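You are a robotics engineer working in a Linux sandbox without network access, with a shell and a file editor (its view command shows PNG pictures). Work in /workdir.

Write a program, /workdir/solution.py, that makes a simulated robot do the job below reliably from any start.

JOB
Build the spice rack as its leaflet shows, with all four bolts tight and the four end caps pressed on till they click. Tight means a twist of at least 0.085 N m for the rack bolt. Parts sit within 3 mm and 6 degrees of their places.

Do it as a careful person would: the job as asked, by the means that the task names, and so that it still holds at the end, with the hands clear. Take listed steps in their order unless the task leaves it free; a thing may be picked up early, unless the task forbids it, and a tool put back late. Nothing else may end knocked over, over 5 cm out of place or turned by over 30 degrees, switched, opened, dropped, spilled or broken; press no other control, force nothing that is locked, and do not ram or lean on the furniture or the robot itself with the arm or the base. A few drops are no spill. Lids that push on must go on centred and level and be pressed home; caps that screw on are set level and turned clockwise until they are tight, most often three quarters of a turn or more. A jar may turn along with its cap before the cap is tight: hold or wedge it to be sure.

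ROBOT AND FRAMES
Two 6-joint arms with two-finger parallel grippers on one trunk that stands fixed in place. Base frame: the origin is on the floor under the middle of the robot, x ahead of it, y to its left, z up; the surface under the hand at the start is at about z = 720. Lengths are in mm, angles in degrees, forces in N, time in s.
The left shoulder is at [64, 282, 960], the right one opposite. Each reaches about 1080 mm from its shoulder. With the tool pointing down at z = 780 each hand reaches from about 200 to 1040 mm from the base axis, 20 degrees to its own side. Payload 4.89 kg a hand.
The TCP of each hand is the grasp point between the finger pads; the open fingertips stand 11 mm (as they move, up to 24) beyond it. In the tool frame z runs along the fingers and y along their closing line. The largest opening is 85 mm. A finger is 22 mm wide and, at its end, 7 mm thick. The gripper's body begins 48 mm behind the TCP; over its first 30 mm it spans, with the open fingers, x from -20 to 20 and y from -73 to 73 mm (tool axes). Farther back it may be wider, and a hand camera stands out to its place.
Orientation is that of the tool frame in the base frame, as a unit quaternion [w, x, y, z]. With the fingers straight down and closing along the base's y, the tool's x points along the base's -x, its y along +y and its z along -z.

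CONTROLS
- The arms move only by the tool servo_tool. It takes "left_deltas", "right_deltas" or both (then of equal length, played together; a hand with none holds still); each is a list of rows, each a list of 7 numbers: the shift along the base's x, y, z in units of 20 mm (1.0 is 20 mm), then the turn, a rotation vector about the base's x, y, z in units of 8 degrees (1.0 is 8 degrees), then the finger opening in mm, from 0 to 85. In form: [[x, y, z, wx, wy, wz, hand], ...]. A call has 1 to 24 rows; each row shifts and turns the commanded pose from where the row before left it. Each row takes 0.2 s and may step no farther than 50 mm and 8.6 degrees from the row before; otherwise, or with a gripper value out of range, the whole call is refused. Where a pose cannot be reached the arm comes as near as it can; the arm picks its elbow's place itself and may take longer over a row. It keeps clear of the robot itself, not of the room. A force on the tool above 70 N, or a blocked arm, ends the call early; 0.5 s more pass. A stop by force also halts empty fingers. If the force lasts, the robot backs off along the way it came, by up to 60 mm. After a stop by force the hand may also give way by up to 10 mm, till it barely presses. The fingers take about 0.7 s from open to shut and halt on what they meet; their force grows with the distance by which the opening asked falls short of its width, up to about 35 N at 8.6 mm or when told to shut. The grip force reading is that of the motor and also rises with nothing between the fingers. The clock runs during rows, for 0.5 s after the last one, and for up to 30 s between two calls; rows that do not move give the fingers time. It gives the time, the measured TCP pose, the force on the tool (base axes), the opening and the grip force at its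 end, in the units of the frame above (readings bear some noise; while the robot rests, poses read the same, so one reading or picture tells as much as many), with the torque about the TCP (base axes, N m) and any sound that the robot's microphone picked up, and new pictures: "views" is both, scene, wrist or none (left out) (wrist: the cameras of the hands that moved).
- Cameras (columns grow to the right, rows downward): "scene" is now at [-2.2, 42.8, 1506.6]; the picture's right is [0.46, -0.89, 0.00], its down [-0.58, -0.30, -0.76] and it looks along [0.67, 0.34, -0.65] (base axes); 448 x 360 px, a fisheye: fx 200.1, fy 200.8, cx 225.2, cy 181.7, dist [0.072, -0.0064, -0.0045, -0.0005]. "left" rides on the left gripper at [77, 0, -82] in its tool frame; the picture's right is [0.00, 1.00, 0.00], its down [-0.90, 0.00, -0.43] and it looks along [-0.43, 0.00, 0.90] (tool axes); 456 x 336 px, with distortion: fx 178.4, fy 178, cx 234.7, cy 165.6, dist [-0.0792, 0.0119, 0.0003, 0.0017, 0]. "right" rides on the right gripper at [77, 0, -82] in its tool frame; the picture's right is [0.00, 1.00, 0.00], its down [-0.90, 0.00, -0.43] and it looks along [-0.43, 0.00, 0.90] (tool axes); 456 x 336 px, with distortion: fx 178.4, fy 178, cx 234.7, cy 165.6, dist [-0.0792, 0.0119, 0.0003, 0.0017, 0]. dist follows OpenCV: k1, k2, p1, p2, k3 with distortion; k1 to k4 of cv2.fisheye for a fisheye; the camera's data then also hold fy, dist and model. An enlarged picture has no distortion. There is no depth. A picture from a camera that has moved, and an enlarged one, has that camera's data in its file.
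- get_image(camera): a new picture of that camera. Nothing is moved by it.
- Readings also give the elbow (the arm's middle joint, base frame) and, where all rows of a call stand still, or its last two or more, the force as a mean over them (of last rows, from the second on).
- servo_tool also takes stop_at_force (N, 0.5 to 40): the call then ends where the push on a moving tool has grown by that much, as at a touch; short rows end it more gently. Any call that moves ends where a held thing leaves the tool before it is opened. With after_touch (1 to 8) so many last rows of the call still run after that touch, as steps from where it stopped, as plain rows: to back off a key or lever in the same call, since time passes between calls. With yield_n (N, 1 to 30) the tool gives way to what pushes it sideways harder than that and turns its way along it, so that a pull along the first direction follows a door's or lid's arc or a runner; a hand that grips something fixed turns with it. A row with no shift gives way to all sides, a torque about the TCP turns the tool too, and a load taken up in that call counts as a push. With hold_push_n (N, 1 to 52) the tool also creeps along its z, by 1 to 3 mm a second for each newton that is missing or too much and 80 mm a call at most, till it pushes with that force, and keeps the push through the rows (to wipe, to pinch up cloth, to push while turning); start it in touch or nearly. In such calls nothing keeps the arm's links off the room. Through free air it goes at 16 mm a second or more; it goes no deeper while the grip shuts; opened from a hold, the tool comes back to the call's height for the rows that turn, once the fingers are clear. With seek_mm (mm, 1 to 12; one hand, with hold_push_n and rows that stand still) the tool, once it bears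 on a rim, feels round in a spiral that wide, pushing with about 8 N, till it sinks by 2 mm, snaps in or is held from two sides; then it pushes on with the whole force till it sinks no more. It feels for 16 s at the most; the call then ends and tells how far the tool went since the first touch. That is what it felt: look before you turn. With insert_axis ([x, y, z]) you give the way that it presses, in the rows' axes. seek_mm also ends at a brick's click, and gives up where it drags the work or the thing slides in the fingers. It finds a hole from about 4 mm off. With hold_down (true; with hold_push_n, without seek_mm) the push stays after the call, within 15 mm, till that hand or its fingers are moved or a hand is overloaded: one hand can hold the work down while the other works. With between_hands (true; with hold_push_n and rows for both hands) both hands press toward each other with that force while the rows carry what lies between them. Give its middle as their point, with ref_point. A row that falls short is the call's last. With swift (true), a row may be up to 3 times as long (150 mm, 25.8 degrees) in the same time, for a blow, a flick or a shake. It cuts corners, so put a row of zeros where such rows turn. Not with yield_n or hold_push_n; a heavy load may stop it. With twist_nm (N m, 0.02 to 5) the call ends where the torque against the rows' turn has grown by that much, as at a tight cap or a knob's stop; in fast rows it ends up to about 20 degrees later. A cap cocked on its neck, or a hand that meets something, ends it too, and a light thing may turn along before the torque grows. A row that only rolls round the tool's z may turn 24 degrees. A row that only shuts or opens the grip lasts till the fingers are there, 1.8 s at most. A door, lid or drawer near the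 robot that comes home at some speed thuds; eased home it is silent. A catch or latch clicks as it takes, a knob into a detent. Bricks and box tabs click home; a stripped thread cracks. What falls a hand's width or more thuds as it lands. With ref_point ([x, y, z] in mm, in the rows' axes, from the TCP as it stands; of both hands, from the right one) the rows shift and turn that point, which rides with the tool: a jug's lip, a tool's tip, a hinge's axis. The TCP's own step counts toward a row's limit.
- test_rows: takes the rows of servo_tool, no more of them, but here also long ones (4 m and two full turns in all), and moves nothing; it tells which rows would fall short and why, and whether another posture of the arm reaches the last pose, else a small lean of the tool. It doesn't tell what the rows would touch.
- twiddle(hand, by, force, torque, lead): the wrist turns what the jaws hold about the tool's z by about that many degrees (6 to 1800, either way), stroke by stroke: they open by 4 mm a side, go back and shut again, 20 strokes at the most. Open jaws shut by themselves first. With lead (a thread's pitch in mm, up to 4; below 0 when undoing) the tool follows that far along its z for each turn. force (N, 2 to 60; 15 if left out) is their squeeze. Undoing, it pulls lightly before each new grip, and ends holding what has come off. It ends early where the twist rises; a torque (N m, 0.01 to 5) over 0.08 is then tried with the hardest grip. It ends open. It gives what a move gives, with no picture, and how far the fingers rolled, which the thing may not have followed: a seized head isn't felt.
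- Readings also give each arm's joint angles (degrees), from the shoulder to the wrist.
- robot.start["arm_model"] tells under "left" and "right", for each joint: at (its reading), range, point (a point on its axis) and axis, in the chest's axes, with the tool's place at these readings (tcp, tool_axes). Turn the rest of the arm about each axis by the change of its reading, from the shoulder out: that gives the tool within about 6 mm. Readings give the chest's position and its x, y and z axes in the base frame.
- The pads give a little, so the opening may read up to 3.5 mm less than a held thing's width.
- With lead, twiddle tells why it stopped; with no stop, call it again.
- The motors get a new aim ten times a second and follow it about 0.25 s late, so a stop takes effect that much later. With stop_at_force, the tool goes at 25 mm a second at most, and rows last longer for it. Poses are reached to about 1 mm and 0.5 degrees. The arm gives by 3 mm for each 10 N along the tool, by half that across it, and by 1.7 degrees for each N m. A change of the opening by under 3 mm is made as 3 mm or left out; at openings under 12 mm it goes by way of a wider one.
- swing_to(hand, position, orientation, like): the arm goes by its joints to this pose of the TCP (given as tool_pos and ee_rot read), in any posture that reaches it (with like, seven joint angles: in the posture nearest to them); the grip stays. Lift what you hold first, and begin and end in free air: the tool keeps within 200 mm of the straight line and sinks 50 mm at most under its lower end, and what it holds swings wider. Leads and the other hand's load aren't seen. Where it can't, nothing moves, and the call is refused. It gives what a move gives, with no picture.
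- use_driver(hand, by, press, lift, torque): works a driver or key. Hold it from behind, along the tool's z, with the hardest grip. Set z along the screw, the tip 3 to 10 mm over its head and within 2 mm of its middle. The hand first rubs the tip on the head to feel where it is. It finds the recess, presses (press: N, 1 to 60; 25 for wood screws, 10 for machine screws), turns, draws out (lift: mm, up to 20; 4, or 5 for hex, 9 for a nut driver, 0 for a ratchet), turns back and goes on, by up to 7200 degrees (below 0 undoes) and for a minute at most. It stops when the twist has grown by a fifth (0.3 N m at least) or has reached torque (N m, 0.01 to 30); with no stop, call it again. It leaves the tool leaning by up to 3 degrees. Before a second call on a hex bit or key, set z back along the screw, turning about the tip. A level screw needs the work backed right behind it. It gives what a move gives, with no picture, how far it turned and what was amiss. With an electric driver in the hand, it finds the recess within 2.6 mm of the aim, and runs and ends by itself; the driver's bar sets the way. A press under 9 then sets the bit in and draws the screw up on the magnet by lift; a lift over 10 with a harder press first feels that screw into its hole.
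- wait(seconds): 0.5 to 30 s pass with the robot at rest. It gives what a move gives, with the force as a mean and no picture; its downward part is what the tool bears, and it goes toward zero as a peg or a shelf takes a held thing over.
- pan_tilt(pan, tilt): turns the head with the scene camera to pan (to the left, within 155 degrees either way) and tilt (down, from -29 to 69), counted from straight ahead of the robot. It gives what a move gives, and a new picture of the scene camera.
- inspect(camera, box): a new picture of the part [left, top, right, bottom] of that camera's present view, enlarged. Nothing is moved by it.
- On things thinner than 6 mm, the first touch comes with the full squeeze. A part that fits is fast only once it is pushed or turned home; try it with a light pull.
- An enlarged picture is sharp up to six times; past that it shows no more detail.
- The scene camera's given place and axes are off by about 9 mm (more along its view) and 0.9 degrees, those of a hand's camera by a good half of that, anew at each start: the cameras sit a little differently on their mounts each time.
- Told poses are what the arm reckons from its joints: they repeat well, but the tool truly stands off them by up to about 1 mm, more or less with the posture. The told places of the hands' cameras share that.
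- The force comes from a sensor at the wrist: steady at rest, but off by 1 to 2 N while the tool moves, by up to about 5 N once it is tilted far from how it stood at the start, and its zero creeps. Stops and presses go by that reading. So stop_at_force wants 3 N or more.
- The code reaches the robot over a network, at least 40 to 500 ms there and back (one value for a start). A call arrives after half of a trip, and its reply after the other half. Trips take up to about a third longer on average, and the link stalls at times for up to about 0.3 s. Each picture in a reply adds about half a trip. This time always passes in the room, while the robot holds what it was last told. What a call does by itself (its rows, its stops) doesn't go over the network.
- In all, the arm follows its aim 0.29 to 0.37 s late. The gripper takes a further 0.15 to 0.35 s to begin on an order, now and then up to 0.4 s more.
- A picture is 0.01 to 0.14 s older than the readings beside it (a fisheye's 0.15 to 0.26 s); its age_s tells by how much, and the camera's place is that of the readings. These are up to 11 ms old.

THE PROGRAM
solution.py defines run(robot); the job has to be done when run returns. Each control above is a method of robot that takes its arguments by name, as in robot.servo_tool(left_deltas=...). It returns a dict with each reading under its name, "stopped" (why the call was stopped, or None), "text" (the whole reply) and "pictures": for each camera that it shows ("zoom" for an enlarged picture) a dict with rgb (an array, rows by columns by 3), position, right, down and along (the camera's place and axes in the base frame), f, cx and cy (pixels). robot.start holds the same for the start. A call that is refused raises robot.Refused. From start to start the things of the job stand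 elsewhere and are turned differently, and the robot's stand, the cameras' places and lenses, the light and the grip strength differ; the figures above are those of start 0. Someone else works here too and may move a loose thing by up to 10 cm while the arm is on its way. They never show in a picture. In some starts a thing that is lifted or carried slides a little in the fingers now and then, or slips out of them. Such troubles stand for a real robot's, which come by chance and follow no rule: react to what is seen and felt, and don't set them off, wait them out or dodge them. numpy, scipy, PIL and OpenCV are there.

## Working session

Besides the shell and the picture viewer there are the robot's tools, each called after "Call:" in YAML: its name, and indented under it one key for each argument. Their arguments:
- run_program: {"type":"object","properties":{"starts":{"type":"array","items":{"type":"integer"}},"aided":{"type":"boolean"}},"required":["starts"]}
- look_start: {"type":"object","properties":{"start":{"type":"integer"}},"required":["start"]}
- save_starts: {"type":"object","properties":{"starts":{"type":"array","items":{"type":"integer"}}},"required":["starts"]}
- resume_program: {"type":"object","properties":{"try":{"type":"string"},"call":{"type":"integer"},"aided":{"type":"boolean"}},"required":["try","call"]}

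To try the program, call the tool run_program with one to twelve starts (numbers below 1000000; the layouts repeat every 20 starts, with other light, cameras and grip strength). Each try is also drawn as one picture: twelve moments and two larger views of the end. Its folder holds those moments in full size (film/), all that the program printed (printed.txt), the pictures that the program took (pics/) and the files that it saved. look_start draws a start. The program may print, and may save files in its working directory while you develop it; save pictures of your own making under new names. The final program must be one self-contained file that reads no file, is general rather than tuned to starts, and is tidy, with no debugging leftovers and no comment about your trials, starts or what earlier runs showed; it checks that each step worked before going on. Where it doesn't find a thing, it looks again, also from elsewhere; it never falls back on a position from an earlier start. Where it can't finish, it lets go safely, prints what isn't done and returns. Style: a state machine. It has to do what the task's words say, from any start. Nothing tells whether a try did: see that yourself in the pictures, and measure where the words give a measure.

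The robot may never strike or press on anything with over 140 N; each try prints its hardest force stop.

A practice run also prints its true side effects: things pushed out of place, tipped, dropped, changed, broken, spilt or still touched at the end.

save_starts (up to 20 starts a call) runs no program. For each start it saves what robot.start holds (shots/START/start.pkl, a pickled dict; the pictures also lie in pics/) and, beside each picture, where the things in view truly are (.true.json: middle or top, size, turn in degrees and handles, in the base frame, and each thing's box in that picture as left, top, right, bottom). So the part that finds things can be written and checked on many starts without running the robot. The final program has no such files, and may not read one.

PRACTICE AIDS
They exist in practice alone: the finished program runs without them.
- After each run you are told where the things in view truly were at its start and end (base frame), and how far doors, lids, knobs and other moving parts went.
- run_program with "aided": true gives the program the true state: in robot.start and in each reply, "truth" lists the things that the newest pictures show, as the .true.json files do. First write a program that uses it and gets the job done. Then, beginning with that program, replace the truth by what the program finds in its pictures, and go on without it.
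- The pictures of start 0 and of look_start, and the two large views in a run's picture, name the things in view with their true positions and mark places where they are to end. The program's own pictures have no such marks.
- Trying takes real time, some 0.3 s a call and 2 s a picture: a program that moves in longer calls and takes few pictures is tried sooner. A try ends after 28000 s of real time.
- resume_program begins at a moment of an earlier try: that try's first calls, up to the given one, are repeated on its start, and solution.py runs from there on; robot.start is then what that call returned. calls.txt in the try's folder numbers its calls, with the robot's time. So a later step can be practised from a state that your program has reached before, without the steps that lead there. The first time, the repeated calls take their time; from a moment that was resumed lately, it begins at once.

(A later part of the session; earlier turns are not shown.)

```bash
cd /workdir && grep -v "settled\|find_missing\|share 1.00\|rack True" runs/034_start6/log.txt | cut -c1-170 | awk 'NR>8' | head -150
```

```text
  67 #37 TROUBLE in carry the part left the fingers
  67 #37     at [446.5 417.  232.4] h-90.00 from [445.24 425.22  20.  ] to [644.05 130.49  27.  ]
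  68 #38 JOB fit slat [34.  0. 27.] attempt 3
  84 #50     locate p19 4 views at [445. 425.  30.] -> [446. 426.  14.] cpu 9
 100 #58     locate p23 4 views at [446. 426.  14.] -> [446. 425.  13.] cpu 12
 100 #58     identify 4 views [446.5 424.1  19.6] [ 0.  0. 80.] rest 0 2.18/1.00 T-d [-0.5 -0.1  0.4] yaw -100.0 tilt 0
 100 #58   examine p23 True [446.5 424.1  19.6] [ 0.  0. 80.] rest 0 T-d [-0.5 -0.1  0.4] yaw -100.0 tilt 0 cpu 16
 100 #58 JOB fit slat [34.  0. 27.] attempt 4
 114 #62   plan left o27 c0 y80 t0 s550 y90 t0 s273 cpu 16
 142 #76     feel True gap -0.4 o 17.9 F [0.4, 0.2, 0.7] T [-0.07, -0.02, 0.0]
 149 #80 JOB fit slat [ 0.  0. 27.] attempt 1
 160 #86   plan left o27 c0 y89 t0 s511 y90 t0 s303 cpu 16
 186 #99     feel True gap 0.1 o 17.9 F [0.3, -0.2, 0.1] T [0.03, 0.01, -0.02]
 194 #103 JOB fit slat [-34.   0.  27.] attempt 1
 204 #109   plan left o27 c0 y90 t0 s475 y90 t0 s333 cpu 17
 226 #119     feel True gap 2.5 o 17.9 F [0.3, -0.5, 1.2] T [0.18, 0.06, 0.02]
 242 #126   touch -0.60
 244 #127 JOB fit side frame [   0. -135.  130.] attempt 1
 256 #133   plan left o36 c0 y-0 t0 s288 y0 t0 s215 cpu 17
 268 #139   hold p41 [ 0.29 -0.    0.  ] share 0.66 raw [ 0.29 -0.    0.  ] T-d [-0.4 -0.2 -0.3] yaw -90.0 tilt 0
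 277 #143     feel True gap -0.1 o 18.9 F [0.2, 0.0, -1.6] T [0.01, 0.01, -0.01]
 282 #147 JOB fit side frame [  0. 135. 130.] attempt 1
 290 #153   plan left o36 c0 y-0 t0 s286 y0 t0 s336 cpu 17
 303 #160   hold p46 [ 0.21 -0.    0.  ] share 0.62 raw [ 0.21 -0.    0.  ] T-d [-0.1 -0.3 -0.4] yaw -90.0 tilt 0
 309 #162     feel True gap 0.1 o 18.9 F [0.3, 0.2, -1.3] T [-0.06, 0.03, -0.02]
 314 #166 JOB fit upper shelf [  0.   0. 133.] attempt 1
 349 #186   mount right [ 2.13  2.23 -2.46  0.26 -0.33  0.13] level 735.30 [610.05 130.46   0.  ] h0.05
 349 #186 JOB fit upper shelf [  0.   0. 133.] attempt 1
 364 #193   plan left o85 c0 y90 t0 s430 y90 t0 s285 cpu 19
 380 #200 OFFSET 1
 380 #201   hold p59 [0. 0. 0.] share 0.71 raw [0.16 0.   0.  ] T-d [-0.5 -0.6 -0.1] yaw -90.0 tilt 0
 385 #204     feel True gap 38.1 o 78.9 F [0.2, 0.5, -2.1] T [-0.07, 0.01, -0.01]
 396 #211     feel True gap 38.2 o 78.9 F [0.5, 0.4, -2.4] T [-0.05, 0.05, -0.04]
 413 #219     feel True gap 0.4 o 78.9 F [0.3, 0.1, -2.4] T [-0.03, 0.02, -0.01]
 419 #223 JOB fit bolt [ 18.  135.  144.6] attempt 1
 427 #229   plan left o18 c0 y0 t0 s164 y-0 t0 s311 cpu 20
 439 #234     ['heard: thud']
 439 #234 DROP bolt row 6 of 21 [ 488.32 -127.51  239.31]
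 441 #235 TROUBLE in carry dropped on purpose
 441 #235     at [513.4 -55.9 238.8] h-179.77 from [ 450.37 -234.74   22.  ] to [627.35 265.67 144.6 ]
 442 #236 JOB fit bolt [ 18.  135.  144.6] attempt 3
 458 #248     locate p69 4 views at [ 450. -235.   15.] -> [ 534. -183.   29.] cpu 20
 468 #254     locate p72 3 views at [ 534. -183.   29.] -> cpu 20
 468 #254   examine p72 False [ 534. -183.   29.] cpu 20
 479 #262     locate p76 4 views at [513. -56.  15.] -> [505. -84.  25.] cpu 21
 490 #270     locate p80 4 views at [505. -84.  25.] -> cpu 21
 490 #270   examine p80 False [505. -84.  25.] cpu 21
 501 #278     locate p84 4 views at [ 450. -195.   15.] -> cpu 21
 511 #286     locate p88 4 views at [450. -65.  15.] -> cpu 21
 522 #294     locate p92 4 views at [580. -65.  15.] -> cpu 21
 538 #303     locate p96 4 views at [ 450. -325.   15.] -> cpu 21
 547 #309     locate p99 3 views at [ 580. -195.   15.] -> cpu 22
 558 #317     locate p103 4 views at [450.  65.  15.] -> [502.  49.   9.] [422.  69.   5.] [490.  61.  25.] cpu 22
 568 #325     locate p107 4 views at [502.  49.   9.] -> [504.  50.   7.] cpu 22
 568 #325     identify 4 views [504.6  55.8   5.4] [  77.    0. -180.] rest 1 1.38/0.96 T-d [0.4 0.5 0.5] yaw 176.0 tilt 77
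 568 #325   examine p107 True [504.6  55.8   6.6] [  77.    0. -180.] rest 1 T-d [ 0.4  0.5 -0.7] yaw 176.0 tilt 77 cpu 25
 568 #325 JOB fit bolt [ 18.  135.  144.6] attempt 4
 568 #325   plan right o18 c55 y-60 t20 s252 y-60 t20 s192 rest 1 [490.04 136.59   6.63] h-179.95 cpu 31
 587 #329 TROUBLE in pick the fingers did not get hold of the bolt
 590 #331 JOB fit bolt [ 18.  135.  144.6] attempt 6
 602 #339     locate p111 4 views at [505.  50.   5.] -> [505.  49.   5.] [501.  63.  15.] cpu 31
 602 #339     identify 4 views [504.7  55.2   3.7] [  77.    0. -178.] rest 1 1.36/0.93 T-d [0.  1.1 2.2] yaw 176.0 tilt 77
 602 #339   examine p111 True [504.7  55.2   3.7] [  77.    0. -178.] rest 1 T-d [0.  1.1 2.2] yaw 176.0 tilt 77 cpu 34
 602 #339 JOB fit bolt [ 18.  135.  144.6] attempt 7
 602 #339   plan right o18 c63 y-60 t20 s253 y-62 t20 s314 rest 1 [490.18 -13.41   6.63] h-179.95 cpu 40
 619 #342 TROUBLE in pick the fingers did not get hold of the bolt
 622 #344 JOB fit bolt [ 18.  135.  144.6] attempt 9
 634 #352     locate p115 4 views at [505.  49.   2.] -> [505.  48.   5.] [500.  62.  11.] cpu 41
 634 #352     identify 4 views [504.3  55.3   3.7] [  77.    0. -177.] rest 1 1.33/0.90 T-d [0.2 1.  2.2] yaw 176.0 tilt 77
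 634 #352   examine p115 True [504.3  55.3   3.7] [  77.    0. -177.] rest 1 T-d [0.2 1.  2.2] yaw 176.0 tilt 77 cpu 44
 634 #352 JOB fit bolt [ 18.  135.  144.6] attempt 10
 634 #352   plan right o17 c63 y-60 t20 s253 y-63 t20 s312 rest 1 [490.18 -13.41   6.63] h-179.95 cpu 49
 653 #356 TROUBLE in pick the fingers did not get hold of the bolt
 656 #358 JOB fit bolt [ 18.  135.  144.6] attempt 12
 668 #366     locate p119 4 views at [505.  49.   2.] -> [505.  48.   5.] [500.  62.  11.] cpu 50
 668 #366     identify 4 views [504.7  55.2   3.5] [  77.    0. -177.] rest 1 1.35/0.92 T-d [-0.1  1.1  2.4] yaw 176.0 tilt 77
 668 #366   examine p119 True [504.7  55.2   3.5] [  77.    0. -177.] rest 1 T-d [-0.1  1.1  2.4] yaw 176.0 tilt 77 cpu 53
 668 #366 JOB fit bolt [ 18.  135.  144.6] attempt 13
 668 #366   plan right o14 c66 y-75 t40 s175 y-78 t40 s235 rest 1 [490.18 -13.41   6.63] h-179.95 cpu 59
 702 #378     feel True gap -3.1 o 9.7 F [-2.2, -2.6, 0.4] T [0.31, -0.28, 0.23]
 704 #380 JOB fit bolt [ 18.  135.  144.6] attempt 14
 718 #388     locate p123 4 views at [490. -20.   5.] -> [490. -18.   4.] cpu 59
 718 #388     identify 4 views [490.2 -12.5   5.3] [  77.    0. -179.] rest 1 1.20/0.91 T-d [-0.4 -0.3  0.6] yaw 178.0 tilt 77
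 718 #388   examine p123 True [490.2 -12.5   6.6] [  77.    0. -179.] rest 1 T-d [-0.4 -0.3 -0.7] yaw 178.0 tilt 77 cpu 62
 718 #388 JOB fit bolt [ 18.  135.  144.6] attempt 15
 718 #388   plan right o20 c0 y91 t52 s162 y0 t25 s607 rest 0 [ 450.37 -234.74   28.5 ] h0.05 cpu 62
 756 #405     feel True gap -0.6 o 8.7 F [-0.6, -1.9, 0.4] T [0.3, -0.08, 0.11]
 758 #407 JOB fit bolt [ 18.  135.  144.6] attempt 16
 774 #415   plan left o18 c0 y0 t0 s145 y-0 t0 s311 cpu 63
 790 #423   hold p127 [0.17 0.   0.  ] share 0.96 raw [0.17 0.   0.  ] T-d [-0.5  0.1  0.9] yaw -90.0 tilt 1
 799 #429     feel True gap -0.1 o 8.5 F [0.3, -0.1, 0.7] T [0.01, -0.03, -0.03]
 804 #433 JOB fit bolt [-18.  135.  144.6] attempt 1
 811 #439   plan left o18 c0 y0 t0 s125 y0 t0 s345 cpu 63
 823 #445     ['heard: thud']
 823 #445 DROP bolt row 3 of 20 [ 520.55 -234.96  239.8 ]
 825 #446 TROUBLE in carry dropped on purpose
 825 #446     at [ 529.9 -157.7  240.3] h-179.66 from [ 520.33 -234.78   22.  ] to [590.56 266.15 144.6 ]
 826 #447 JOB fit bolt [-18.  135.  144.6] attempt 3
 851 #461     locate p137 4 views at [ 520. -235.   15.] -> [ 452. -203.    9.] cpu 63
 864 #469     locate p141 4 views at [ 452. -203.    9.] -> [ 452. -199.    4.] [ 450. -190.   34.] cpu 64
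 864 #469     identify 4 views [ 449.4 -205.6    5.7] [ 77.   0. -35.] rest 1 1.50/0.96 T-d [-0.2 -0.2  0.3] yaw -76.0 tilt 77
 864 #469   examine p141 True [ 449.4 -205.6    6.6] [ 77.   0. -35.] rest 1 T-d [-0.2 -0.2 -0.7] yaw -76.0 tilt 77 cpu 67
 864 #469 JOB fit bolt [-18.  135.  144.6] attempt 4
 864 #469   plan right o19 c56 y-90 t20 s432 y-55 t20 s368 rest 1 [ 610.37 -235.77    6.63] h0.05 cpu 73
 886 #473 TROUBLE in pick the fingers did not get hold of the bolt
 889 #475 JOB fit bolt [-18.  135.  144.6] attempt 6
 908 #486     locate p146 4 views at [ 453. -200.    5.] -> [ 454. -200.    5.] [ 454. -189.   31.] cpu 73
 908 #486     identify 4 views [ 453.8 -209.     4.8] [77. -0. -0.] rest 1 1.39/0.95 T-d [ 0.1 -0.3  1.1] yaw -139.0 tilt 77
 908 #486   examine p146 True [ 453.8 -209.     6.6] [77. -0. -0.] rest 1 T-d [ 0.1 -0.3 -0.7] yaw -139.0 tilt 77 cpu 76
 908 #486 JOB fit bolt [-18.  135.  144.6] attempt 7
 908 #486   plan right o20 c0 y90 t0 s487 y45 t0 s353 rest 1 [ 604.52 -235.4     6.2 ] h45.05 cpu 79
 939 #498     feel True gap 0.4 o 9.7 F [0.3, 0.0, 0.8] T [0.05, -0.02, -0.01]
 943 #500 JOB fit bolt [-18.  135.  144.6] attempt 8
 960 #510     locate p151 4 views at [ 609. -231.    5.] -> cpu 79
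 960 #510   examine p151 False [ 609. -231.    5.] cpu 79
 971 #518     locate p155 4 views at [ 605. -235.   15.] -> [ 681. -227.    5.] cpu 79
 974 #520     locate p156 1 views at [ 681. -227.    5.] -> cpu 79
 974 #520   examine p156 False [ 681. -227.    5.] cpu 79
 982 #526     locate p159 3 views at [ 580. -195.   15.] -> cpu 79
 994 #534     locate p163 4 views at [ 580. -325.   15.] -> [ 572. -241.   13.] cpu 79
1006 #542     locate p167 4 views at [ 572. -241.   13.] -> cpu 80
1006 #542   examine p167 False [ 572. -241.   13.] cpu 80
1016 #550     locate p171 4 views at [ 710. -194.   15.] -> cpu 80
1027 #558     locate p175 4 views at [ 710. -324.   15.] -> [ 678. -240.   17.] cpu 80
1033 #562     locate p177 2 views at [ 678. -240.   17.] -> [ 677. -233.    3.] cpu 80
1033 #562     identify 2 views [ 679.3 -222.3    3.8] [ 77.   0. 178.] rest 1 1.35/0.83 T-d [-0.  -1.5  2.1] yaw 2.0 tilt 77
1033 #562   examine p177 True [ 679.3 -222.3    3.8] [ 77.   0. 178.] rest 1 T-d [-0.  -1.5  2.1] yaw 2.0 tilt 77 cpu 82
1033 #562 JOB fit bolt [-18.  135.  144.6] attempt 9
1050 #568   plan right o18 c0 y0 t0 s402 y-0 t0 s39 cpu 85
1066 #576   hold p181 [ 0.54  0.   -0.  ] share 0.59 raw [ 0.54  0.   -0.  ] T-d [ 0.4  0.2 -0. ] yaw -90.0 tilt 0
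1075 #582     feel True gap 0.6 o 8.5 F [0.5, -1.2, 1.5] T [0.05, 0.07, -0.01]
1080 #586 JOB fit bolt [  18.  -135.   144.6] attempt 1
1091 #592   plan right o18 c0 y0 t0 s502 y-0 t0 s201 cpu 88
1104 #599 DROP bolt row 2 of 15 [ 449.9  -235.32  205.4 ]
1106 #600 TROUBLE in carry dropped on purpose
1106 #600     at [ 471.6 -206.   239.9] h179.89 from [ 449.62 -234.91   22.  ] to [626.03  -4.25 144.6 ]
1107 #601 JOB fit bolt [  18.  -135.   144.6] attempt 3
1117 #609     locate p189 4 views at [ 450. -235.   15.] -> [ 446. -235.   21.] [ 442. -251.    5.] [ 454. -247.   33.] cpu 89
1130 #617     locate p193 4 views at [ 446. -235.   21.] -> [ 445. -235.   21.] [ 451. -248.   33.] cpu 89
1130 #617     identify 4 views [ 442.  -234.5   25.3] [ 37.  -2. -89.] rest 1 1.70/0.96 T-d [-0.1 -0.4 -0.5] yaw 90.0 tilt 34
1130 #617   examine p193 True [ 442.  -234.5   25.3] [ 37.  -2. -89.] rest 1 T-d [-0.1 -0.4 -0.5] yaw 90.0 tilt 34 cpu 92
1130 #617 JOB fit bolt [  18.  -135.   144.6] attempt 4
1139 #621   plan right o18 c0 y169 t25 s614 y-0 t12 s245 cpu 92
1164 #631   hold p196 [-1.49  0.    0.01] share 0.70 raw [-1.49  0.    0.01] T-d [ 1.7 -0.4 -0.3] yaw -92.0 tilt 7
1171 #636     feel True gap 0.2 o 8.7 F [0.8, -0.8, 0.6] T [0.13, 0.0, 0.02]
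1176 #640 JOB fit guard rod [ 50.   0. 156.] attempt 1
1184 #646   measure guard rod p200 [-0.57 -0.81  0.  ] h-0.28 share 0.98 T-d [0.3 0.4 0. ] yaw 0.0 tilt 9
1184 #646   plan right o15 c0 y-0 t0 s341 y90 t0 s109 cpu 92
1199 #652     ['heard: thud']
1199 #652 DROP guard rod row 5 of 18 [576.21 -75.19 228.9 ]
```

```bash
cd /workdir && grep -v "settled\|find_missing\|share 1.00\|rack True\|locate\|  at \[" runs/034_start6/log.txt | cut -c1-170 | awk '$1>=1199' | head -90
```

```text
1199 #652     ['heard: thud']
1199 #652 DROP guard rod row 5 of 18 [576.21 -75.19 228.9 ]
1201 #653 TROUBLE in carry dropped on purpose
1202 #654 JOB fit guard rod [ 50.   0. 156.] attempt 3
1207 #656   measure guard rod p201 [-0.43  0.14  0.  ] h-0.58 share 0.97 T-d [ 0.2 -0.6  0. ] yaw 0.0 tilt 3
1237 #670   examine p208 False [598. -82.  21.] cpu 111
1277 #684   examine p215 False [596. -84.  23.] cpu 129
1315 #698   examine p222 False [600. -83.  22.] cpu 147
1352 #712   examine p229 False [599. -84.  25.] cpu 164
1393 #726     identify 3 views [614.2 -76.6  44.1] [  27.   13. -169.] rest 1 1.33/0.88 T-d [-14.2  -5.4 -22.1] yaw 8.0 tilt 9
1393 #726   examine p236 True [614.2 -76.6  44.1] [   0.   13. -169.] rest 1 T-d [-14.2  -5.4 -22.1] yaw 8.0 tilt 9 cpu 187
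1393 #726 JOB fit guard rod [ 50.   0. 156.] attempt 4
1414 #730   plan right o15 c0 y12 t14 s367 y90 t0 s109 cpu 187
1425 #736 TROUBLE in pick the fingers did not get hold of the guard rod
1428 #738 JOB fit guard rod [ 50.   0. 156.] attempt 6
1434 #740   measure guard rod p239 [ 0.08 -0.23  0.  ] h-0.11 share 0.97 T-d [ 0.1 -0.4  0. ] yaw 0.0 tilt 3
1465 #754   examine p246 False [598. -83.  21.] cpu 205
1501 #768   examine p253 False [597. -83.  21.] cpu 222
1540 #782   examine p260 False [600. -83.  24.] cpu 239
1577 #799   examine p268 False [512. -31. 150.] cpu 259
1644 #821   examine p279 False [593. -85.  24.] cpu 289
1695 #837     identify 4 views [598.1 -82.9  38. ] [  15.    9. -172.] rest 1 1.56/0.93 T-d [  1.9   0.9 -16. ] yaw 8.0 tilt 9
1695 #837   examine p287 True [598.1 -82.9  38. ] [   0.    9. -172.] rest 1 T-d [  1.9   0.9 -16. ] yaw 8.0 tilt 9 cpu 314
1695 #837 JOB fit guard rod [ 50.   0. 156.] attempt 7
1720 #841   plan right o15 c12 y8 t9 s384 y90 t0 s128 cpu 314
1731 #846 TROUBLE in pick the fingers did not get hold of the guard rod
1734 #848 JOB fit guard rod [ 50.   0. 156.] attempt 9
1739 #850   measure guard rod p290 [-0.16  0.08  0.  ] h0.07 share 0.99 T-d [ 0.3 -0.4  0. ] yaw 0.0 tilt 3
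1772 #864   examine p297 False [602. -82.  24.] cpu 333
1810 #878   examine p304 False [599. -83.  23.] cpu 349
1848 #892   examine p311 False [597. -82.  21.] cpu 367
1885 #908     identify 4 views [552.3 -56.7 109.7] [  29.   57. -139.] rest 1 1.22/0.78 T-d [ 37.7 -13.3 -90.7] yaw 0.0 tilt 3
1885 #908   examine p319 True [552.3 -56.7 111.7] [  -0.   57. -139.] rest 1 T-d [ 37.7 -13.3 -92.7] yaw 0.0 tilt 3 cpu 393
1885 #908 JOB fit guard rod [ 50.   0. 156.] attempt 10
1907 #912   plan right o15 c0 y41 t57 s514 y90 t0 s108 cpu 393
1918 #917 TROUBLE in pick the fingers did not get hold of the guard rod
1921 #919 JOB fit guard rod [ 50.   0. 156.] attempt 12
1929 #922   measure guard rod p322 [ 0.24 -0.08  0.  ] h-0.10 share 0.97 T-d [ 0.  -0.4  0. ] yaw 0.0 tilt 3
1959 #936   examine p329 False [599. -83.  22.] cpu 409
2036 #969     identify 4 views [555.  -53.  118.4] [-25. -54.  38.] rest 1 1.21/0.80 T-d [ 35.  -17.  -99.4] yaw 0.0 tilt 3
2036 #969   examine p345 True [555.  -53.  119.1] [  0. -54.  38.] rest 1 T-d [  35.   -17.  -100.1] yaw 0.0 tilt 3 cpu 455
2036 #969 JOB fit guard rod [ 50.   0. 156.] attempt 13
2036 #969   no plan
2036 #969   drag
2036 #969 TROUBLE in drag no guard rod can be taken
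2052 #970 JOB fit guard rod [ 50.   0. 156.] attempt 23
2058 #973   measure guard rod p346 [-0.03  0.21  0.  ] h0.05 share 0.98 T-d [ 0.1 -0.6  0. ] yaw 0.0 tilt 3
2090 #987   examine p353 False [600. -83.  22.] cpu 473
2132 #1003     identify 4 views [617.8 -78.4  43.5] [ -34.   12. -171.] rest 1 1.48/0.90 T-d [-17.8  -3.6 -21.5] yaw 8.0 tilt 10
2132 #1003   examine p361 True [617.8 -78.4  43.5] [  -0.   12. -171.] rest 1 T-d [-17.8  -3.6 -21.5] yaw 8.0 tilt 10 cpu 497
2132 #1003 JOB fit guard rod [ 50.   0. 156.] attempt 24
2152 #1008   plan right o15 c12 y10 t13 s330 y90 t0 s89 cpu 497
2160 #1011 TROUBLE in pick the fingers did not get hold of the guard rod
2162 #1013 JOB fit guard rod [ 50.   0. 156.] attempt 26
2168 #1015   measure guard rod p364 [-0.09 -0.16  0.  ] h-0.02 share 0.98 T-d [ 0.2 -0.4  0. ] yaw 0.0 tilt 3
2200 #1029   examine p371 False [605. -81.  25.] cpu 516
2239 #1043   examine p378 False [600. -83.  22.] cpu 534
2278 #1057   examine p385 False [595. -82.  20.] cpu 553
2314 #1071   examine p392 False [599. -82.  22.] cpu 569
2350 #1087     identify 4 views [543.5 -65.9  84.7] [-13.  41.  -7.] rest 1 0.79/0.49 T-d [ 46.5  -4.1 -65.7] yaw 0.0 tilt 3
2350 #1087   examine p400 False [522. -48. 108.] cpu 595
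2396 #1101   examine p407 False [600. -83.  24.] cpu 611
2457 #1125     identify 4 views [599.7 -81.7  22.4] [  35.    2. -172.] rest 1 1.55/0.86 T-d [ 0.3 -0.3 -0.4] yaw 8.0 tilt 10
2457 #1125   examine p419 True [599.7 -81.7  22.4] [   0.    2. -172.] rest 1 T-d [ 0.3 -0.3 -0.4] yaw 8.0 tilt 10 cpu 643
2457 #1125 JOB fit guard rod [ 50.   0. 156.] attempt 27
2480 #1130   plan left o15 c36 y-172 t2 s231 y90 t0 s255 cpu 644
2504 #1140   hold p422 [0. 0. 0.] share 0.00 raw [0. 0. 0.] T-d [-0.6 -1.3 -3.4] yaw -91.0 tilt 10
2515 #1146     feel True gap 0.2 o 6.0 F [1.0, 0.8, 1.8] T [-0.01, -0.05, 0.15]
2521 #1150   measure guard rod p423 [-0.31 -0.55  0.  ] h0.16 share 0.95 T-d [-0.5 -1.   0. ] yaw -90.0 tilt 9
2521 #1150 JOB fit guard rod [-50.   0. 156.] attempt 1
2530 #1156   measure guard rod p426 [ 0.52 -0.35  0.  ] h0.00 share 0.98 T-d [-0.3 -0.   0. ] yaw -1.0 tilt 9
2530 #1156   plan left o15 c0 y-1 t15 s176 y90 t0 s303 cpu 644
2542 #1161 DROP guard rod row 1 of 20 [560.3  -74.54 162.79]
2545 #1162 TROUBLE in carry dropped on purpose
2546 #1163 JOB fit guard rod [-50.   0. 156.] attempt 3
2577 #1179     identify 4 views [591.  -80.2  21.6] [-13.   2. -10.] rest 1 1.74/0.91 T-d [0.  0.2 0.4] yaw -10.0 tilt 27
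2577 #1179   examine p434 True [591.  -80.2  21.6] [  0.   2. -10.] rest 1 T-d [0.  0.2 0.4] yaw -10.0 tilt 27 cpu 669
2577 #1179 JOB fit guard rod [-50.   0. 156.] attempt 4
2598 #1183   plan left o15 c0 y-10 t10 s187 y90 t0 s303 cpu 669
2617 #1193   hold p437 [ 0.57 -0.   -0.  ] share 0.81 raw [ 0.57 -0.   -0.  ] T-d [-0.3 -0.4  0.4] yaw 90.0 tilt 16
2628 #1199     feel True gap -0.1 o 6.0 F [0.9, 0.8, 1.7] T [-0.02, 0.05, 0.07]
2634 #1203   measure guard rod p438 [-0.04 -0.1   0.  ] h0.09 share 0.98 T-d [0.  0.2 0. ] yaw 90.0 tilt 16
2634 #1203 JOB fit end cap [ 50.  135.  180.9] attempt 1
2643 #1209   plan left o29 c0 y-0 t0 s215 y-0 t0 s269 cpu 669
2655 #1216     STOP stopped in row 4 (left hand): the held thing left the tool; the commanded pose is now the measured one
2655 #1216 DROP end cap row 5 of 19 [ 487.83 -104.19  237.72]
2657 #1217 TROUBLE in carry dropped on purpose
2660 #1219 JOB fit end cap [ 50.  135.  180.9] attempt 3
2690 #1239     identify 4 views [ 473.9 -158.1   20.5] [ 90.   0. 131.] rest 2 1.64/0.98 T-d [-0.8  0.2 -0.5] yaw -50.0 tilt 90
2690 #1239   examine p451 True [ 473.9 -158.1   19.7] [ 90.   0. 131.] rest 2 T-d [-0.8  0.2  0.4] yaw -50.0 tilt 90 cpu 672
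```

```bash
cd /workdir && grep -v "settled\|find_missing\|share 1.00\|rack True\|locate\|  at \[\|identify" runs/034_start8/log.txt | cut -c1-150 | awk '/fit bolt/{f=1} f' | head -190
```

```text
 490 #236 JOB fit bolt [ 18.  135.  144.6] attempt 1
 500 #242   plan right o18 c0 y-0 t3 s486 y15 t3 s32 cpu 57
 515 #249     ['heard: thud']
 515 #249 DROP bolt row 4 of 21 [ 513.51 -249.96  240.81]
 517 #250 TROUBLE in carry dropped on purpose
 518 #251 JOB fit bolt [ 18.  135.  144.6] attempt 3
 550 #271   examine p81 True [ 500.1 -285.4   21.9] [ 0.  0. -1.] rest 0 T-d [-0.1  0.4  0.6] yaw -89.0 tilt 0 cpu 60
 550 #271 JOB fit bolt [ 18.  135.  144.6] attempt 4
 560 #275   plan right o18 c0 y-1 t3 s486 y15 t3 s32 cpu 60
 580 #284   hold p84 [-0.24  0.    0.  ] share 0.71 raw [-0.24  0.    0.  ] T-d [0.  0.1 1. ] yaw -74.0 tilt 1
 590 #290     feel True gap -0.7 o 8.4 F [-0.5, 0.3, 0.2] T [-0.05, -0.02, 0.03]
 594 #294 JOB fit bolt [-18.  135.  144.6] attempt 1
 603 #300   plan right o18 c0 y-0 t0 s438 y0 t0 s44 cpu 61
 615 #305     ['heard: thud']
 615 #305 DROP bolt row 5 of 20 [ 551.22 -208.83  239.41]
 617 #306 TROUBLE in carry dropped on purpose
 618 #307 JOB fit bolt [-18.  135.  144.6] attempt 3
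 646 #325   examine p97 True [ 554.5 -264.1    6.6] [  77.    0. -101.] rest 1 T-d [ 0.4  0.7 -0.7] yaw 119.0 tilt 77 cpu 63
 646 #325 JOB fit bolt [-18.  135.  144.6] attempt 4
 646 #325   plan right o21 c44 y-90 t0 s406 y11 t0 s318 rest 1 [ 659.64 -286.46    6.63] h-0.05 cpu 69
 663 #328 TROUBLE in pick the fingers did not get hold of the bolt
 666 #330 JOB fit bolt [-18.  135.  144.6] attempt 6
 685 #340   examine p102 True [ 554.5 -267.9   -0.5] [ 77.   0. -99.] rest 1 T-d [0.3 4.3 6.4] yaw 119.0 tilt 77 cpu 71
 685 #340 JOB fit bolt [-18.  135.  144.6] attempt 7
 701 #346   plan right o18 c0 y-0 t0 s403 y-0 t0 s44 cpu 75
 718 #355     STOP stopped in row 5 (right hand): the held thing left the tool; the commanded pose is now the measured one
 718 #355 TROUBLE in carry the part left the fingers
 721 #357 JOB fit bolt [-18.  135.  144.6] attempt 9
 751 #375   examine p114 True [ 583.2 -351.1   -8.4] [ 77.   0. -75.] rest 1 T-d [ 0.8  1.  -0.7] yaw 118.0 tilt 77 cpu 78
 751 #375 JOB fit bolt [-18.  135.  144.6] attempt 10
 751 #375   plan right o22 c43 y-90 t0 s398 y-15 t0 s319 rest 1 [ 659.61 -316.46    6.63] h-0.05 cpu 86
 770 #378 TROUBLE in pick the fingers did not get hold of the bolt
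 774 #380 JOB fit bolt [-18.  135.  144.6] attempt 12
 794 #390   examine p119 True [ 583.3 -351.1   -8.4] [ 77.   0. -75.] rest 1 T-d [ 0.7  0.9 -0.7] yaw 118.0 tilt 77 cpu 89
 794 #390 JOB fit bolt [-18.  135.  144.6] attempt 13
 794 #390   plan right o22 c43 y-90 t0 s398 y-15 t0 s319 rest 1 [ 659.61 -316.46    6.63] h-0.05 cpu 97
 817 #395 TROUBLE in pick the fingers did not get hold of the bolt
 820 #397 JOB fit bolt [-18.  135.  144.6] attempt 15
 841 #407   examine p124 True [ 583.3 -351.1   -8.4] [ 77.   0. -74.] rest 1 T-d [ 0.7  0.9 -0.7] yaw 118.0 tilt 77 cpu 100
 841 #407 JOB fit bolt [-18.  135.  144.6] attempt 16
 841 #407   plan right o22 c43 y-90 t0 s398 y-16 t0 s320 rest 1 [ 659.61 -316.46    6.63] h-0.05 cpu 108
 861 #409 TROUBLE in pick the fingers did not get hold of the bolt
 864 #411 JOB fit bolt [-18.  135.  144.6] attempt 18
 885 #421   examine p129 True [ 583.3 -351.1   -8.4] [ 77.   0. -75.] rest 1 T-d [ 0.7  1.  -0.7] yaw 118.0 tilt 77 cpu 111
 885 #421 JOB fit bolt [-18.  135.  144.6] attempt 19
 885 #421   plan right o22 c57 y-90 t20 s380 y-15 t20 s393 rest 1 [ 659.61 -316.46    6.63] h-0.05 cpu 119
 926 #435     feel True gap -0.1 o 17.9 F [-0.5, 0.0, -0.5] T [0.0, -0.16, 0.01]
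 929 #437 JOB fit bolt [-18.  135.  144.6] attempt 20
 945 #447   examine p134 True [ 659.7 -317.3    4.6] [77.  0. -1.] rest 1 T-d [0.1 1.  1.3] yaw -169.0 tilt 77 cpu 122
 945 #447 JOB fit bolt [-18.  135.  144.6] attempt 21
 945 #447   plan right o15 c46 y75 t0 s319 y76 t0 s319 rest 1 [ 659.61 -316.46    6.63] h-0.05 cpu 129
 974 #455     feel True gap -2.0 o 9.5 F [-0.3, -0.1, 0.8] T [0.05, -0.04, 0.0]
 977 #457 JOB fit bolt [-18.  135.  144.6] attempt 22
 994 #467   examine p139 True [ 659.4 -317.6    6.6] [ 77.  -0. -14.] rest 1 T-d [ 0.6  0.5 -0.7] yaw 177.0 tilt 77 cpu 132
 994 #467 JOB fit bolt [-18.  135.  144.6] attempt 23
 994 #467   plan right o20 c0 y-104 t52 s371 y-0 t25 s515 rest 0 [ 569.72 -285.7    28.5 ] h-0.05 cpu 135
1040 #484     feel True gap -0.3 o 9.5 F [-0.5, 0.4, -1.0] T [-0.03, -0.17, -0.01]
1043 #486 JOB fit bolt [-18.  135.  144.6] attempt 24
1057 #492   plan right o18 c0 y-0 t0 s369 y-0 t0 s44 cpu 139
1071 #498   hold p143 [-0.24  0.    0.  ] share 0.80 raw [-0.24  0.    0.  ] T-d [-0.   1.   0.8] yaw -91.0 tilt 1
1077 #501     feel True gap -0.4 o 8.4 F [-0.1, 0.2, 0.8] T [-0.06, 0.02, 0.01]
1082 #505 JOB fit bolt [  18.  -135.   144.6] attempt 1
1094 #511   plan right o18 c0 y-0 t0 s403 y-0 t0 s185 cpu 142
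1110 #520     ['heard: thud']
1110 #520 DROP bolt row 2 of 14 [ 569.88 -285.16  205.48]
1112 #521 TROUBLE in carry dropped on purpose
1114 #522 JOB fit bolt [  18.  -135.   144.6] attempt 3
1139 #538   examine p155 True [ 562.9 -284.9   25.7] [  31.    8. -113.] rest 1 T-d [-0.3  0.8 -0.5] yaw -35.0 tilt 31 cpu 146
1139 #538 JOB fit bolt [  18.  -135.   144.6] attempt 4
1152 #542   plan right o18 c0 y157 t18 s493 y0 t15 s244 cpu 149
1179 #554   hold p158 [0.32 0.   0.  ] share 0.88 raw [0.32 0.   0.  ] T-d [0.3 0.7 0.4] yaw 133.0 tilt 3
1184 #557     feel True gap 0.3 o 8.7 F [0.2, 0.0, -0.3] T [0.03, -0.07, 0.01]
1189 #561 JOB fit guard rod [ 50.   0. 156.] attempt 1
1198 #567   measure guard rod p162 [-0.15 -1.12  0.  ] h0.03 share 0.97 T-d [0.4 1.3 0. ] yaw 0.0 tilt 9
1198 #567   plan right o15 c0 y-0 t0 s322 y90 t0 s100 cpu 149
1213 #573 DROP guard rod row 1 of 18 [ 609.65 -160.72  162.73]
1215 #574 TROUBLE in carry dropped on purpose
1216 #575 JOB fit guard rod [ 50.   0. 156.] attempt 3
1220 #577   measure guard rod p163 [-0.1  -1.15  0.  ] h-0.02 share 0.96 T-d [0.3 1.4 0. ] yaw 0.0 tilt 9
1319 #617   examine p183 False [ 640. -161.   21.] cpu 200
1370 #633   examine p191 False [ 640. -160.   17.] cpu 221
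1453 #659 JOB fit guard rod [ 50.   0. 156.] attempt 5
1462 #665   measure guard rod p206 [0.16 0.   0.  ] h0.01 share 0.97 T-d [0.2 1.4 0. ] yaw 0.0 tilt 9
1462 #665   plan right o15 c0 y-0 t15 s334 y90 t0 s99 cpu 256
1481 #673   hold p207 [-1.55 -0.    0.01] share 0.98 raw [-1.55 -0.    0.01] T-d [-0.1  2.  -1.8] yaw 90.0 tilt 7
1491 #679     feel True gap 6.7 o 5.9 F [0.1, 0.1, 0.4] T [0.14, 0.09, 0.01]
1498 #682     feel True gap 6.9 o 5.9 F [0.6, 0.2, 0.7] T [0.0, 0.22, 0.02]
1512 #689     feel True gap -0.1 o 5.9 F [1.4, 0.2, 0.4] T [-0.01, 0.19, 0.03]
1519 #693   measure guard rod p208 [-0.56  0.19  0.  ] h-0.05 share 0.95 T-d [-0.1  0.9  0. ] yaw 90.0 tilt 9
1519 #693 JOB fit guard rod [-50.   0. 156.] attempt 1
1519 #693   find_lost
1773 #784   examine p252 True [706.   80.  164.1] [-0. -0. 90.] rest 1 T-d [ 5.  -0.  -8.1] yaw 90.0 tilt 9 cpu 379
1773 #784 JOB fit guard rod [-50.   0. 156.] attempt 2
1792 #788   plan left o15 c0 y90 t5 s175 y90 t0 s234 cpu 379
1806 #795 TROUBLE in pick the fingers did not get hold of the guard rod
1809 #797 JOB fit guard rod [-50.   0. 156.] attempt 4
1840 #813   examine p262 True [708.1  79.7 160.4] [  0.  -2. -91.] rest 1 T-d [ 2.9  0.3 -4.4] yaw 90.0 tilt 9 cpu 402
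1840 #813 JOB fit guard rod [-50.   0. 156.] attempt 5
1858 #817   plan left o15 c12 y89 t2 s171 y90 t0 s250 cpu 402
1872 #824 TROUBLE in pick the fingers did not get hold of the guard rod
1876 #826 JOB fit guard rod [-50.   0. 156.] attempt 7
1904 #842   examine p272 True [704.8  80.4 164.6] [  0.  -0. -90.] rest 1 T-d [ 5.2 -0.4 -8.6] yaw 90.0 tilt 25 cpu 427
1904 #842 JOB fit guard rod [-50.   0. 156.] attempt 8
1926 #846   plan left o15 c12 y90 t0 s140 y90 t0 s219 cpu 427
1937 #851 TROUBLE in pick the fingers did not get hold of the guard rod
1940 #853 JOB fit guard rod [-50.   0. 156.] attempt 10
1969 #869   examine p282 True [704.1  80.3 165.3] [  0.  -0. -90.] rest 1 T-d [ 5.9 -0.3 -9.3] yaw 90.0 tilt 63 cpu 450
1969 #869 JOB fit guard rod [-50.   0. 156.] attempt 11
1969 #869   no plan
1969 #869   drag
1998 #875     feel False gap -11.8 o 0.0 F [0.9, 0.3, 1.8] T [-0.05, 0.12, 0.0]
1998 #875 TROUBLE in drag the guard rod is not felt
2001 #877 JOB fit guard rod [-50.   0. 156.] attempt 13
2032 #893   examine p290 True [704.7  79.9 165.2] [ 0.  0. 90.] rest 1 T-d [ 5.3  0.1 -9.2] yaw 90.0 tilt 63 cpu 476
2032 #893 JOB fit guard rod [-50.   0. 156.] attempt 14
2053 #897   plan left o15 c24 y90 t0 s182 y90 t0 s265 cpu 476
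2062 #901 TROUBLE in pick the fingers did not get hold of the guard rod
2065 #903 JOB fit guard rod [-50.   0. 156.] attempt 16
2095 #919   examine p300 True [707.2  79.9 160.1] [-0.  2. 89.] rest 1 T-d [ 2.8  0.1 -4.1] yaw 90.0 tilt 63 cpu 500
2095 #919 JOB fit guard rod [-50.   0. 156.] attempt 17
2115 #923   plan left o15 c0 y-91 t2 s184 y90 t0 s235 cpu 501
2131 #930   hold p303 [-2.   -0.    0.01] share 0.81 raw [-2.   -0.    0.01] T-d [ 0.9  0.3 -8.8] yaw -91.0 tilt 61
2138 #933     feel True gap 2.7 o 5.9 F [1.2, -0.3, 2.5] T [0.09, 0.19, 0.0]
2145 #937   measure guard rod p304 [ 1.04 -0.14  0.  ] h-0.11 share 0.98 T-d [ 0.2 -0.2  0. ] yaw -90.0 tilt 63
2154 #940   touch -0.50
2155 #941 JOB fit end cap [ 50.  135.  180.9] attempt 1
2166 #947   plan left o29 c0 y-1 t0 s145 y0 t0 s209 cpu 501
2177 #952     ['heard: thud']
2177 #952 DROP end cap row 2 of 19 [ 505.22 -222.09  203.09]
2179 #953 TROUBLE in carry dropped on purpose
2180 #954 JOB fit end cap [ 50.  135.  180.9] attempt 3
2219 #975   examine p317 True [ 504.3 -223.    22. ] [0. 0. 1.] rest 0 T-d [0.7 1.  0.3] yaw -89.0 tilt 0 cpu 503
2219 #975 JOB fit end cap [ 50.  135.  180.9] attempt 4
2234 #980   plan left o29 c0 y1 t0 s145 y0 t0 s209 cpu 504
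2254 #990   hold p320 [ 0.99 -0.    0.  ] share 0.89 raw [ 0.99 -0.    0.  ] T-d [-0.5  0.1  0.9] yaw -90.0 tilt 0
2263 #996     feel True gap 5.1 o 18.8 F [1.0, -0.3, 2.4] T [0.03, 0.15, 0.01]
2276 #1004     feel True gap -0.3 o 18.8 F [0.9, -0.1, 3.5] T [0.02, 0.17, 0.01]
2280 #1008 JOB fit end cap [-50.  135.  180.9] attempt 1
2288 #1014   plan left o29 c0 y-0 t0 s116 y0 t0 s298 cpu 504
2300 #1019     ['heard: thud']
2300 #1019 DROP end cap row 5 of 18 [ 562.93 -149.46  238.24]
2302 #1020 TROUBLE in carry dropped on purpose
2303 #1021 JOB fit end cap [-50.  135.  180.9] attempt 3
2347 #1048   examine p338 True [ 661.2 -102.2    9.2] [90.  0. 82.] rest 2 T-d [ 0.   0.9 -0.2] yaw 81.0 tilt 90 cpu 506
2347 #1048 JOB fit end cap [-50.  135.  180.9] attempt 4
2347 #1048   plan right o24 c57 y90 t20 s294 y8 t20 s395 rest 2 [ 599.77 -139.67    9.25] h-0.05 cpu 514
2385 #1061     feel True gap -0.1 o 19.3 F [0.4, -0.7, 0.7] T [0.12, 0.07, 0.05]
2388 #1063 JOB fit end cap [-50.  135.  180.9] attempt 5
2403 #1073   examine p343 True [ 600.4 -140.5    9.3] [90.  0.  8.] rest 2 T-d [-0.   1.3 -0.2] yaw 9.0 tilt 90 cpu 515
2403 #1073 JOB fit end cap [-50.  135.  180.9] attempt 6
2403 #1073   plan right o29 c0 y-82 t60 s346 y-0 t30 s515 rest 0 [ 553.35 -222.28   24.5 ] h-0.32 cpu 515
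2417 #1078 TROUBLE in pick the fingers did not get hold of the end cap
2420 #1080 JOB fit end cap [-50.  135.  180.9] attempt 8
2439 #1091   examine p348 True [ 600.5 -140.6    9.3] [90.  0.  8.] rest 2 T-d [-0.1  1.4 -0.2] yaw 9.0 tilt 90 cpu 517
2439 #1091 JOB fit end cap [-50.  135.  180.9] attempt 9
2439 #1091   plan right o29 c0 y-82 t60 s346 y-0 t30 s515 rest 0 [ 553.35 -222.28   24.5 ] h-0.32 cpu 517
2450 #1094 TROUBLE in pick the fingers did not get hold of the end cap
2453 #1096 JOB fit end cap [-50.  135.  180.9] attempt 11
2471 #1107   examine p353 True [ 600.6 -140.5    9.2] [90.  0.  9.] rest 2 T-d [-0.2  1.3 -0.2] yaw 9.0 tilt 90 cpu 519
2471 #1107 JOB fit end cap [-50.  135.  180.9] attempt 12
2471 #1107   plan right o29 c0 y-81 t60 s344 y-0 t30 s515 rest 0 [ 553.35 -222.28   24.5 ] h-0.32 cpu 519
2486 #1113 TROUBLE in pick the fingers did not get hold of the end cap
2489 #1115 JOB fit end cap [-50.  135.  180.9] attempt 14
2508 #1126   examine p358 True [ 600.5 -140.4    9.2] [90.  0.  9.] rest 2 T-d [-0.1  1.2 -0.2] yaw 9.0 tilt 90 cpu 521
2508 #1126 JOB fit end cap [-50.  135.  180.9] attempt 15
2508 #1126   plan right o29 c0 y-81 t60 s344 y-0 t30 s515 rest 0 [ 553.35 -222.28   24.5 ] h-0.32 cpu 521
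2523 #1132 TROUBLE in pick the fingers did not get hold of the end cap
2526 #1134 JOB fit end cap [-50.  135.  180.9] attempt 17
2545 #1145   examine p363 True [ 600.5 -140.5    9.3] [90.  0.  8.] rest 2 T-d [-0.2  1.3 -0.2] yaw 9.0 tilt 90 cpu 522
2545 #1145 JOB fit end cap [-50.  135.  180.9] attempt 18
2545 #1145   plan right o29 c0 y-82 t60 s347 y-0 t30 s515 rest 0 [ 553.35 -222.28   24.5 ] h-0.32 cpu 523
2560 #1151 TROUBLE in pick the fingers did not get hold of the end cap
2563 #1153 JOB fit end cap [-50.  135.  180.9] attempt 20
2582 #1164   examine p368 True [ 600.4 -140.5    9.2] [90.  0.  8.] rest 2 T-d [-0.1  1.3 -0.2] yaw 9.0 tilt 90 cpu 524
2582 #1164 JOB fit end cap [-50.  135.  180.9] attempt 21
2582 #1164   plan right o29 c0 y-82 t60 s345 y-0 t30 s515 rest 0 [ 553.35 -222.28   24.5 ] h-0.32 cpu 524
2592 #1167 TROUBLE in pick the fingers did not get hold of the end cap
2595 #1169 JOB fit end cap [-50.  135.  180.9] attempt 23
2614 #1180   examine p373 True [ 600.5 -140.6    9.2] [90.  0.  9.] rest 2 T-d [-0.1  1.4 -0.2] yaw 9.0 tilt 90 cpu 526
2614 #1180 JOB fit end cap [-50.  135.  180.9] attempt 24
2626 #1186   plan right o29 c0 y0 t0 s354 y-0 t0 s57 cpu 527
2640 #1193   hold p377 [ 0.4 -0.  -0. ] share 0.48 raw [ 0.4 -0.  -0. ] T-d [-0.7  0.4  0.6] yaw -90.0 tilt 0
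2646 #1196     feel True gap -1.0 o 18.8 F [0.3, 0.6, 2.1] T [-0.07, 0.09, 0.0]
2651 #1200   finish
2658 #1202 END jobs left 0 cpu 527
```

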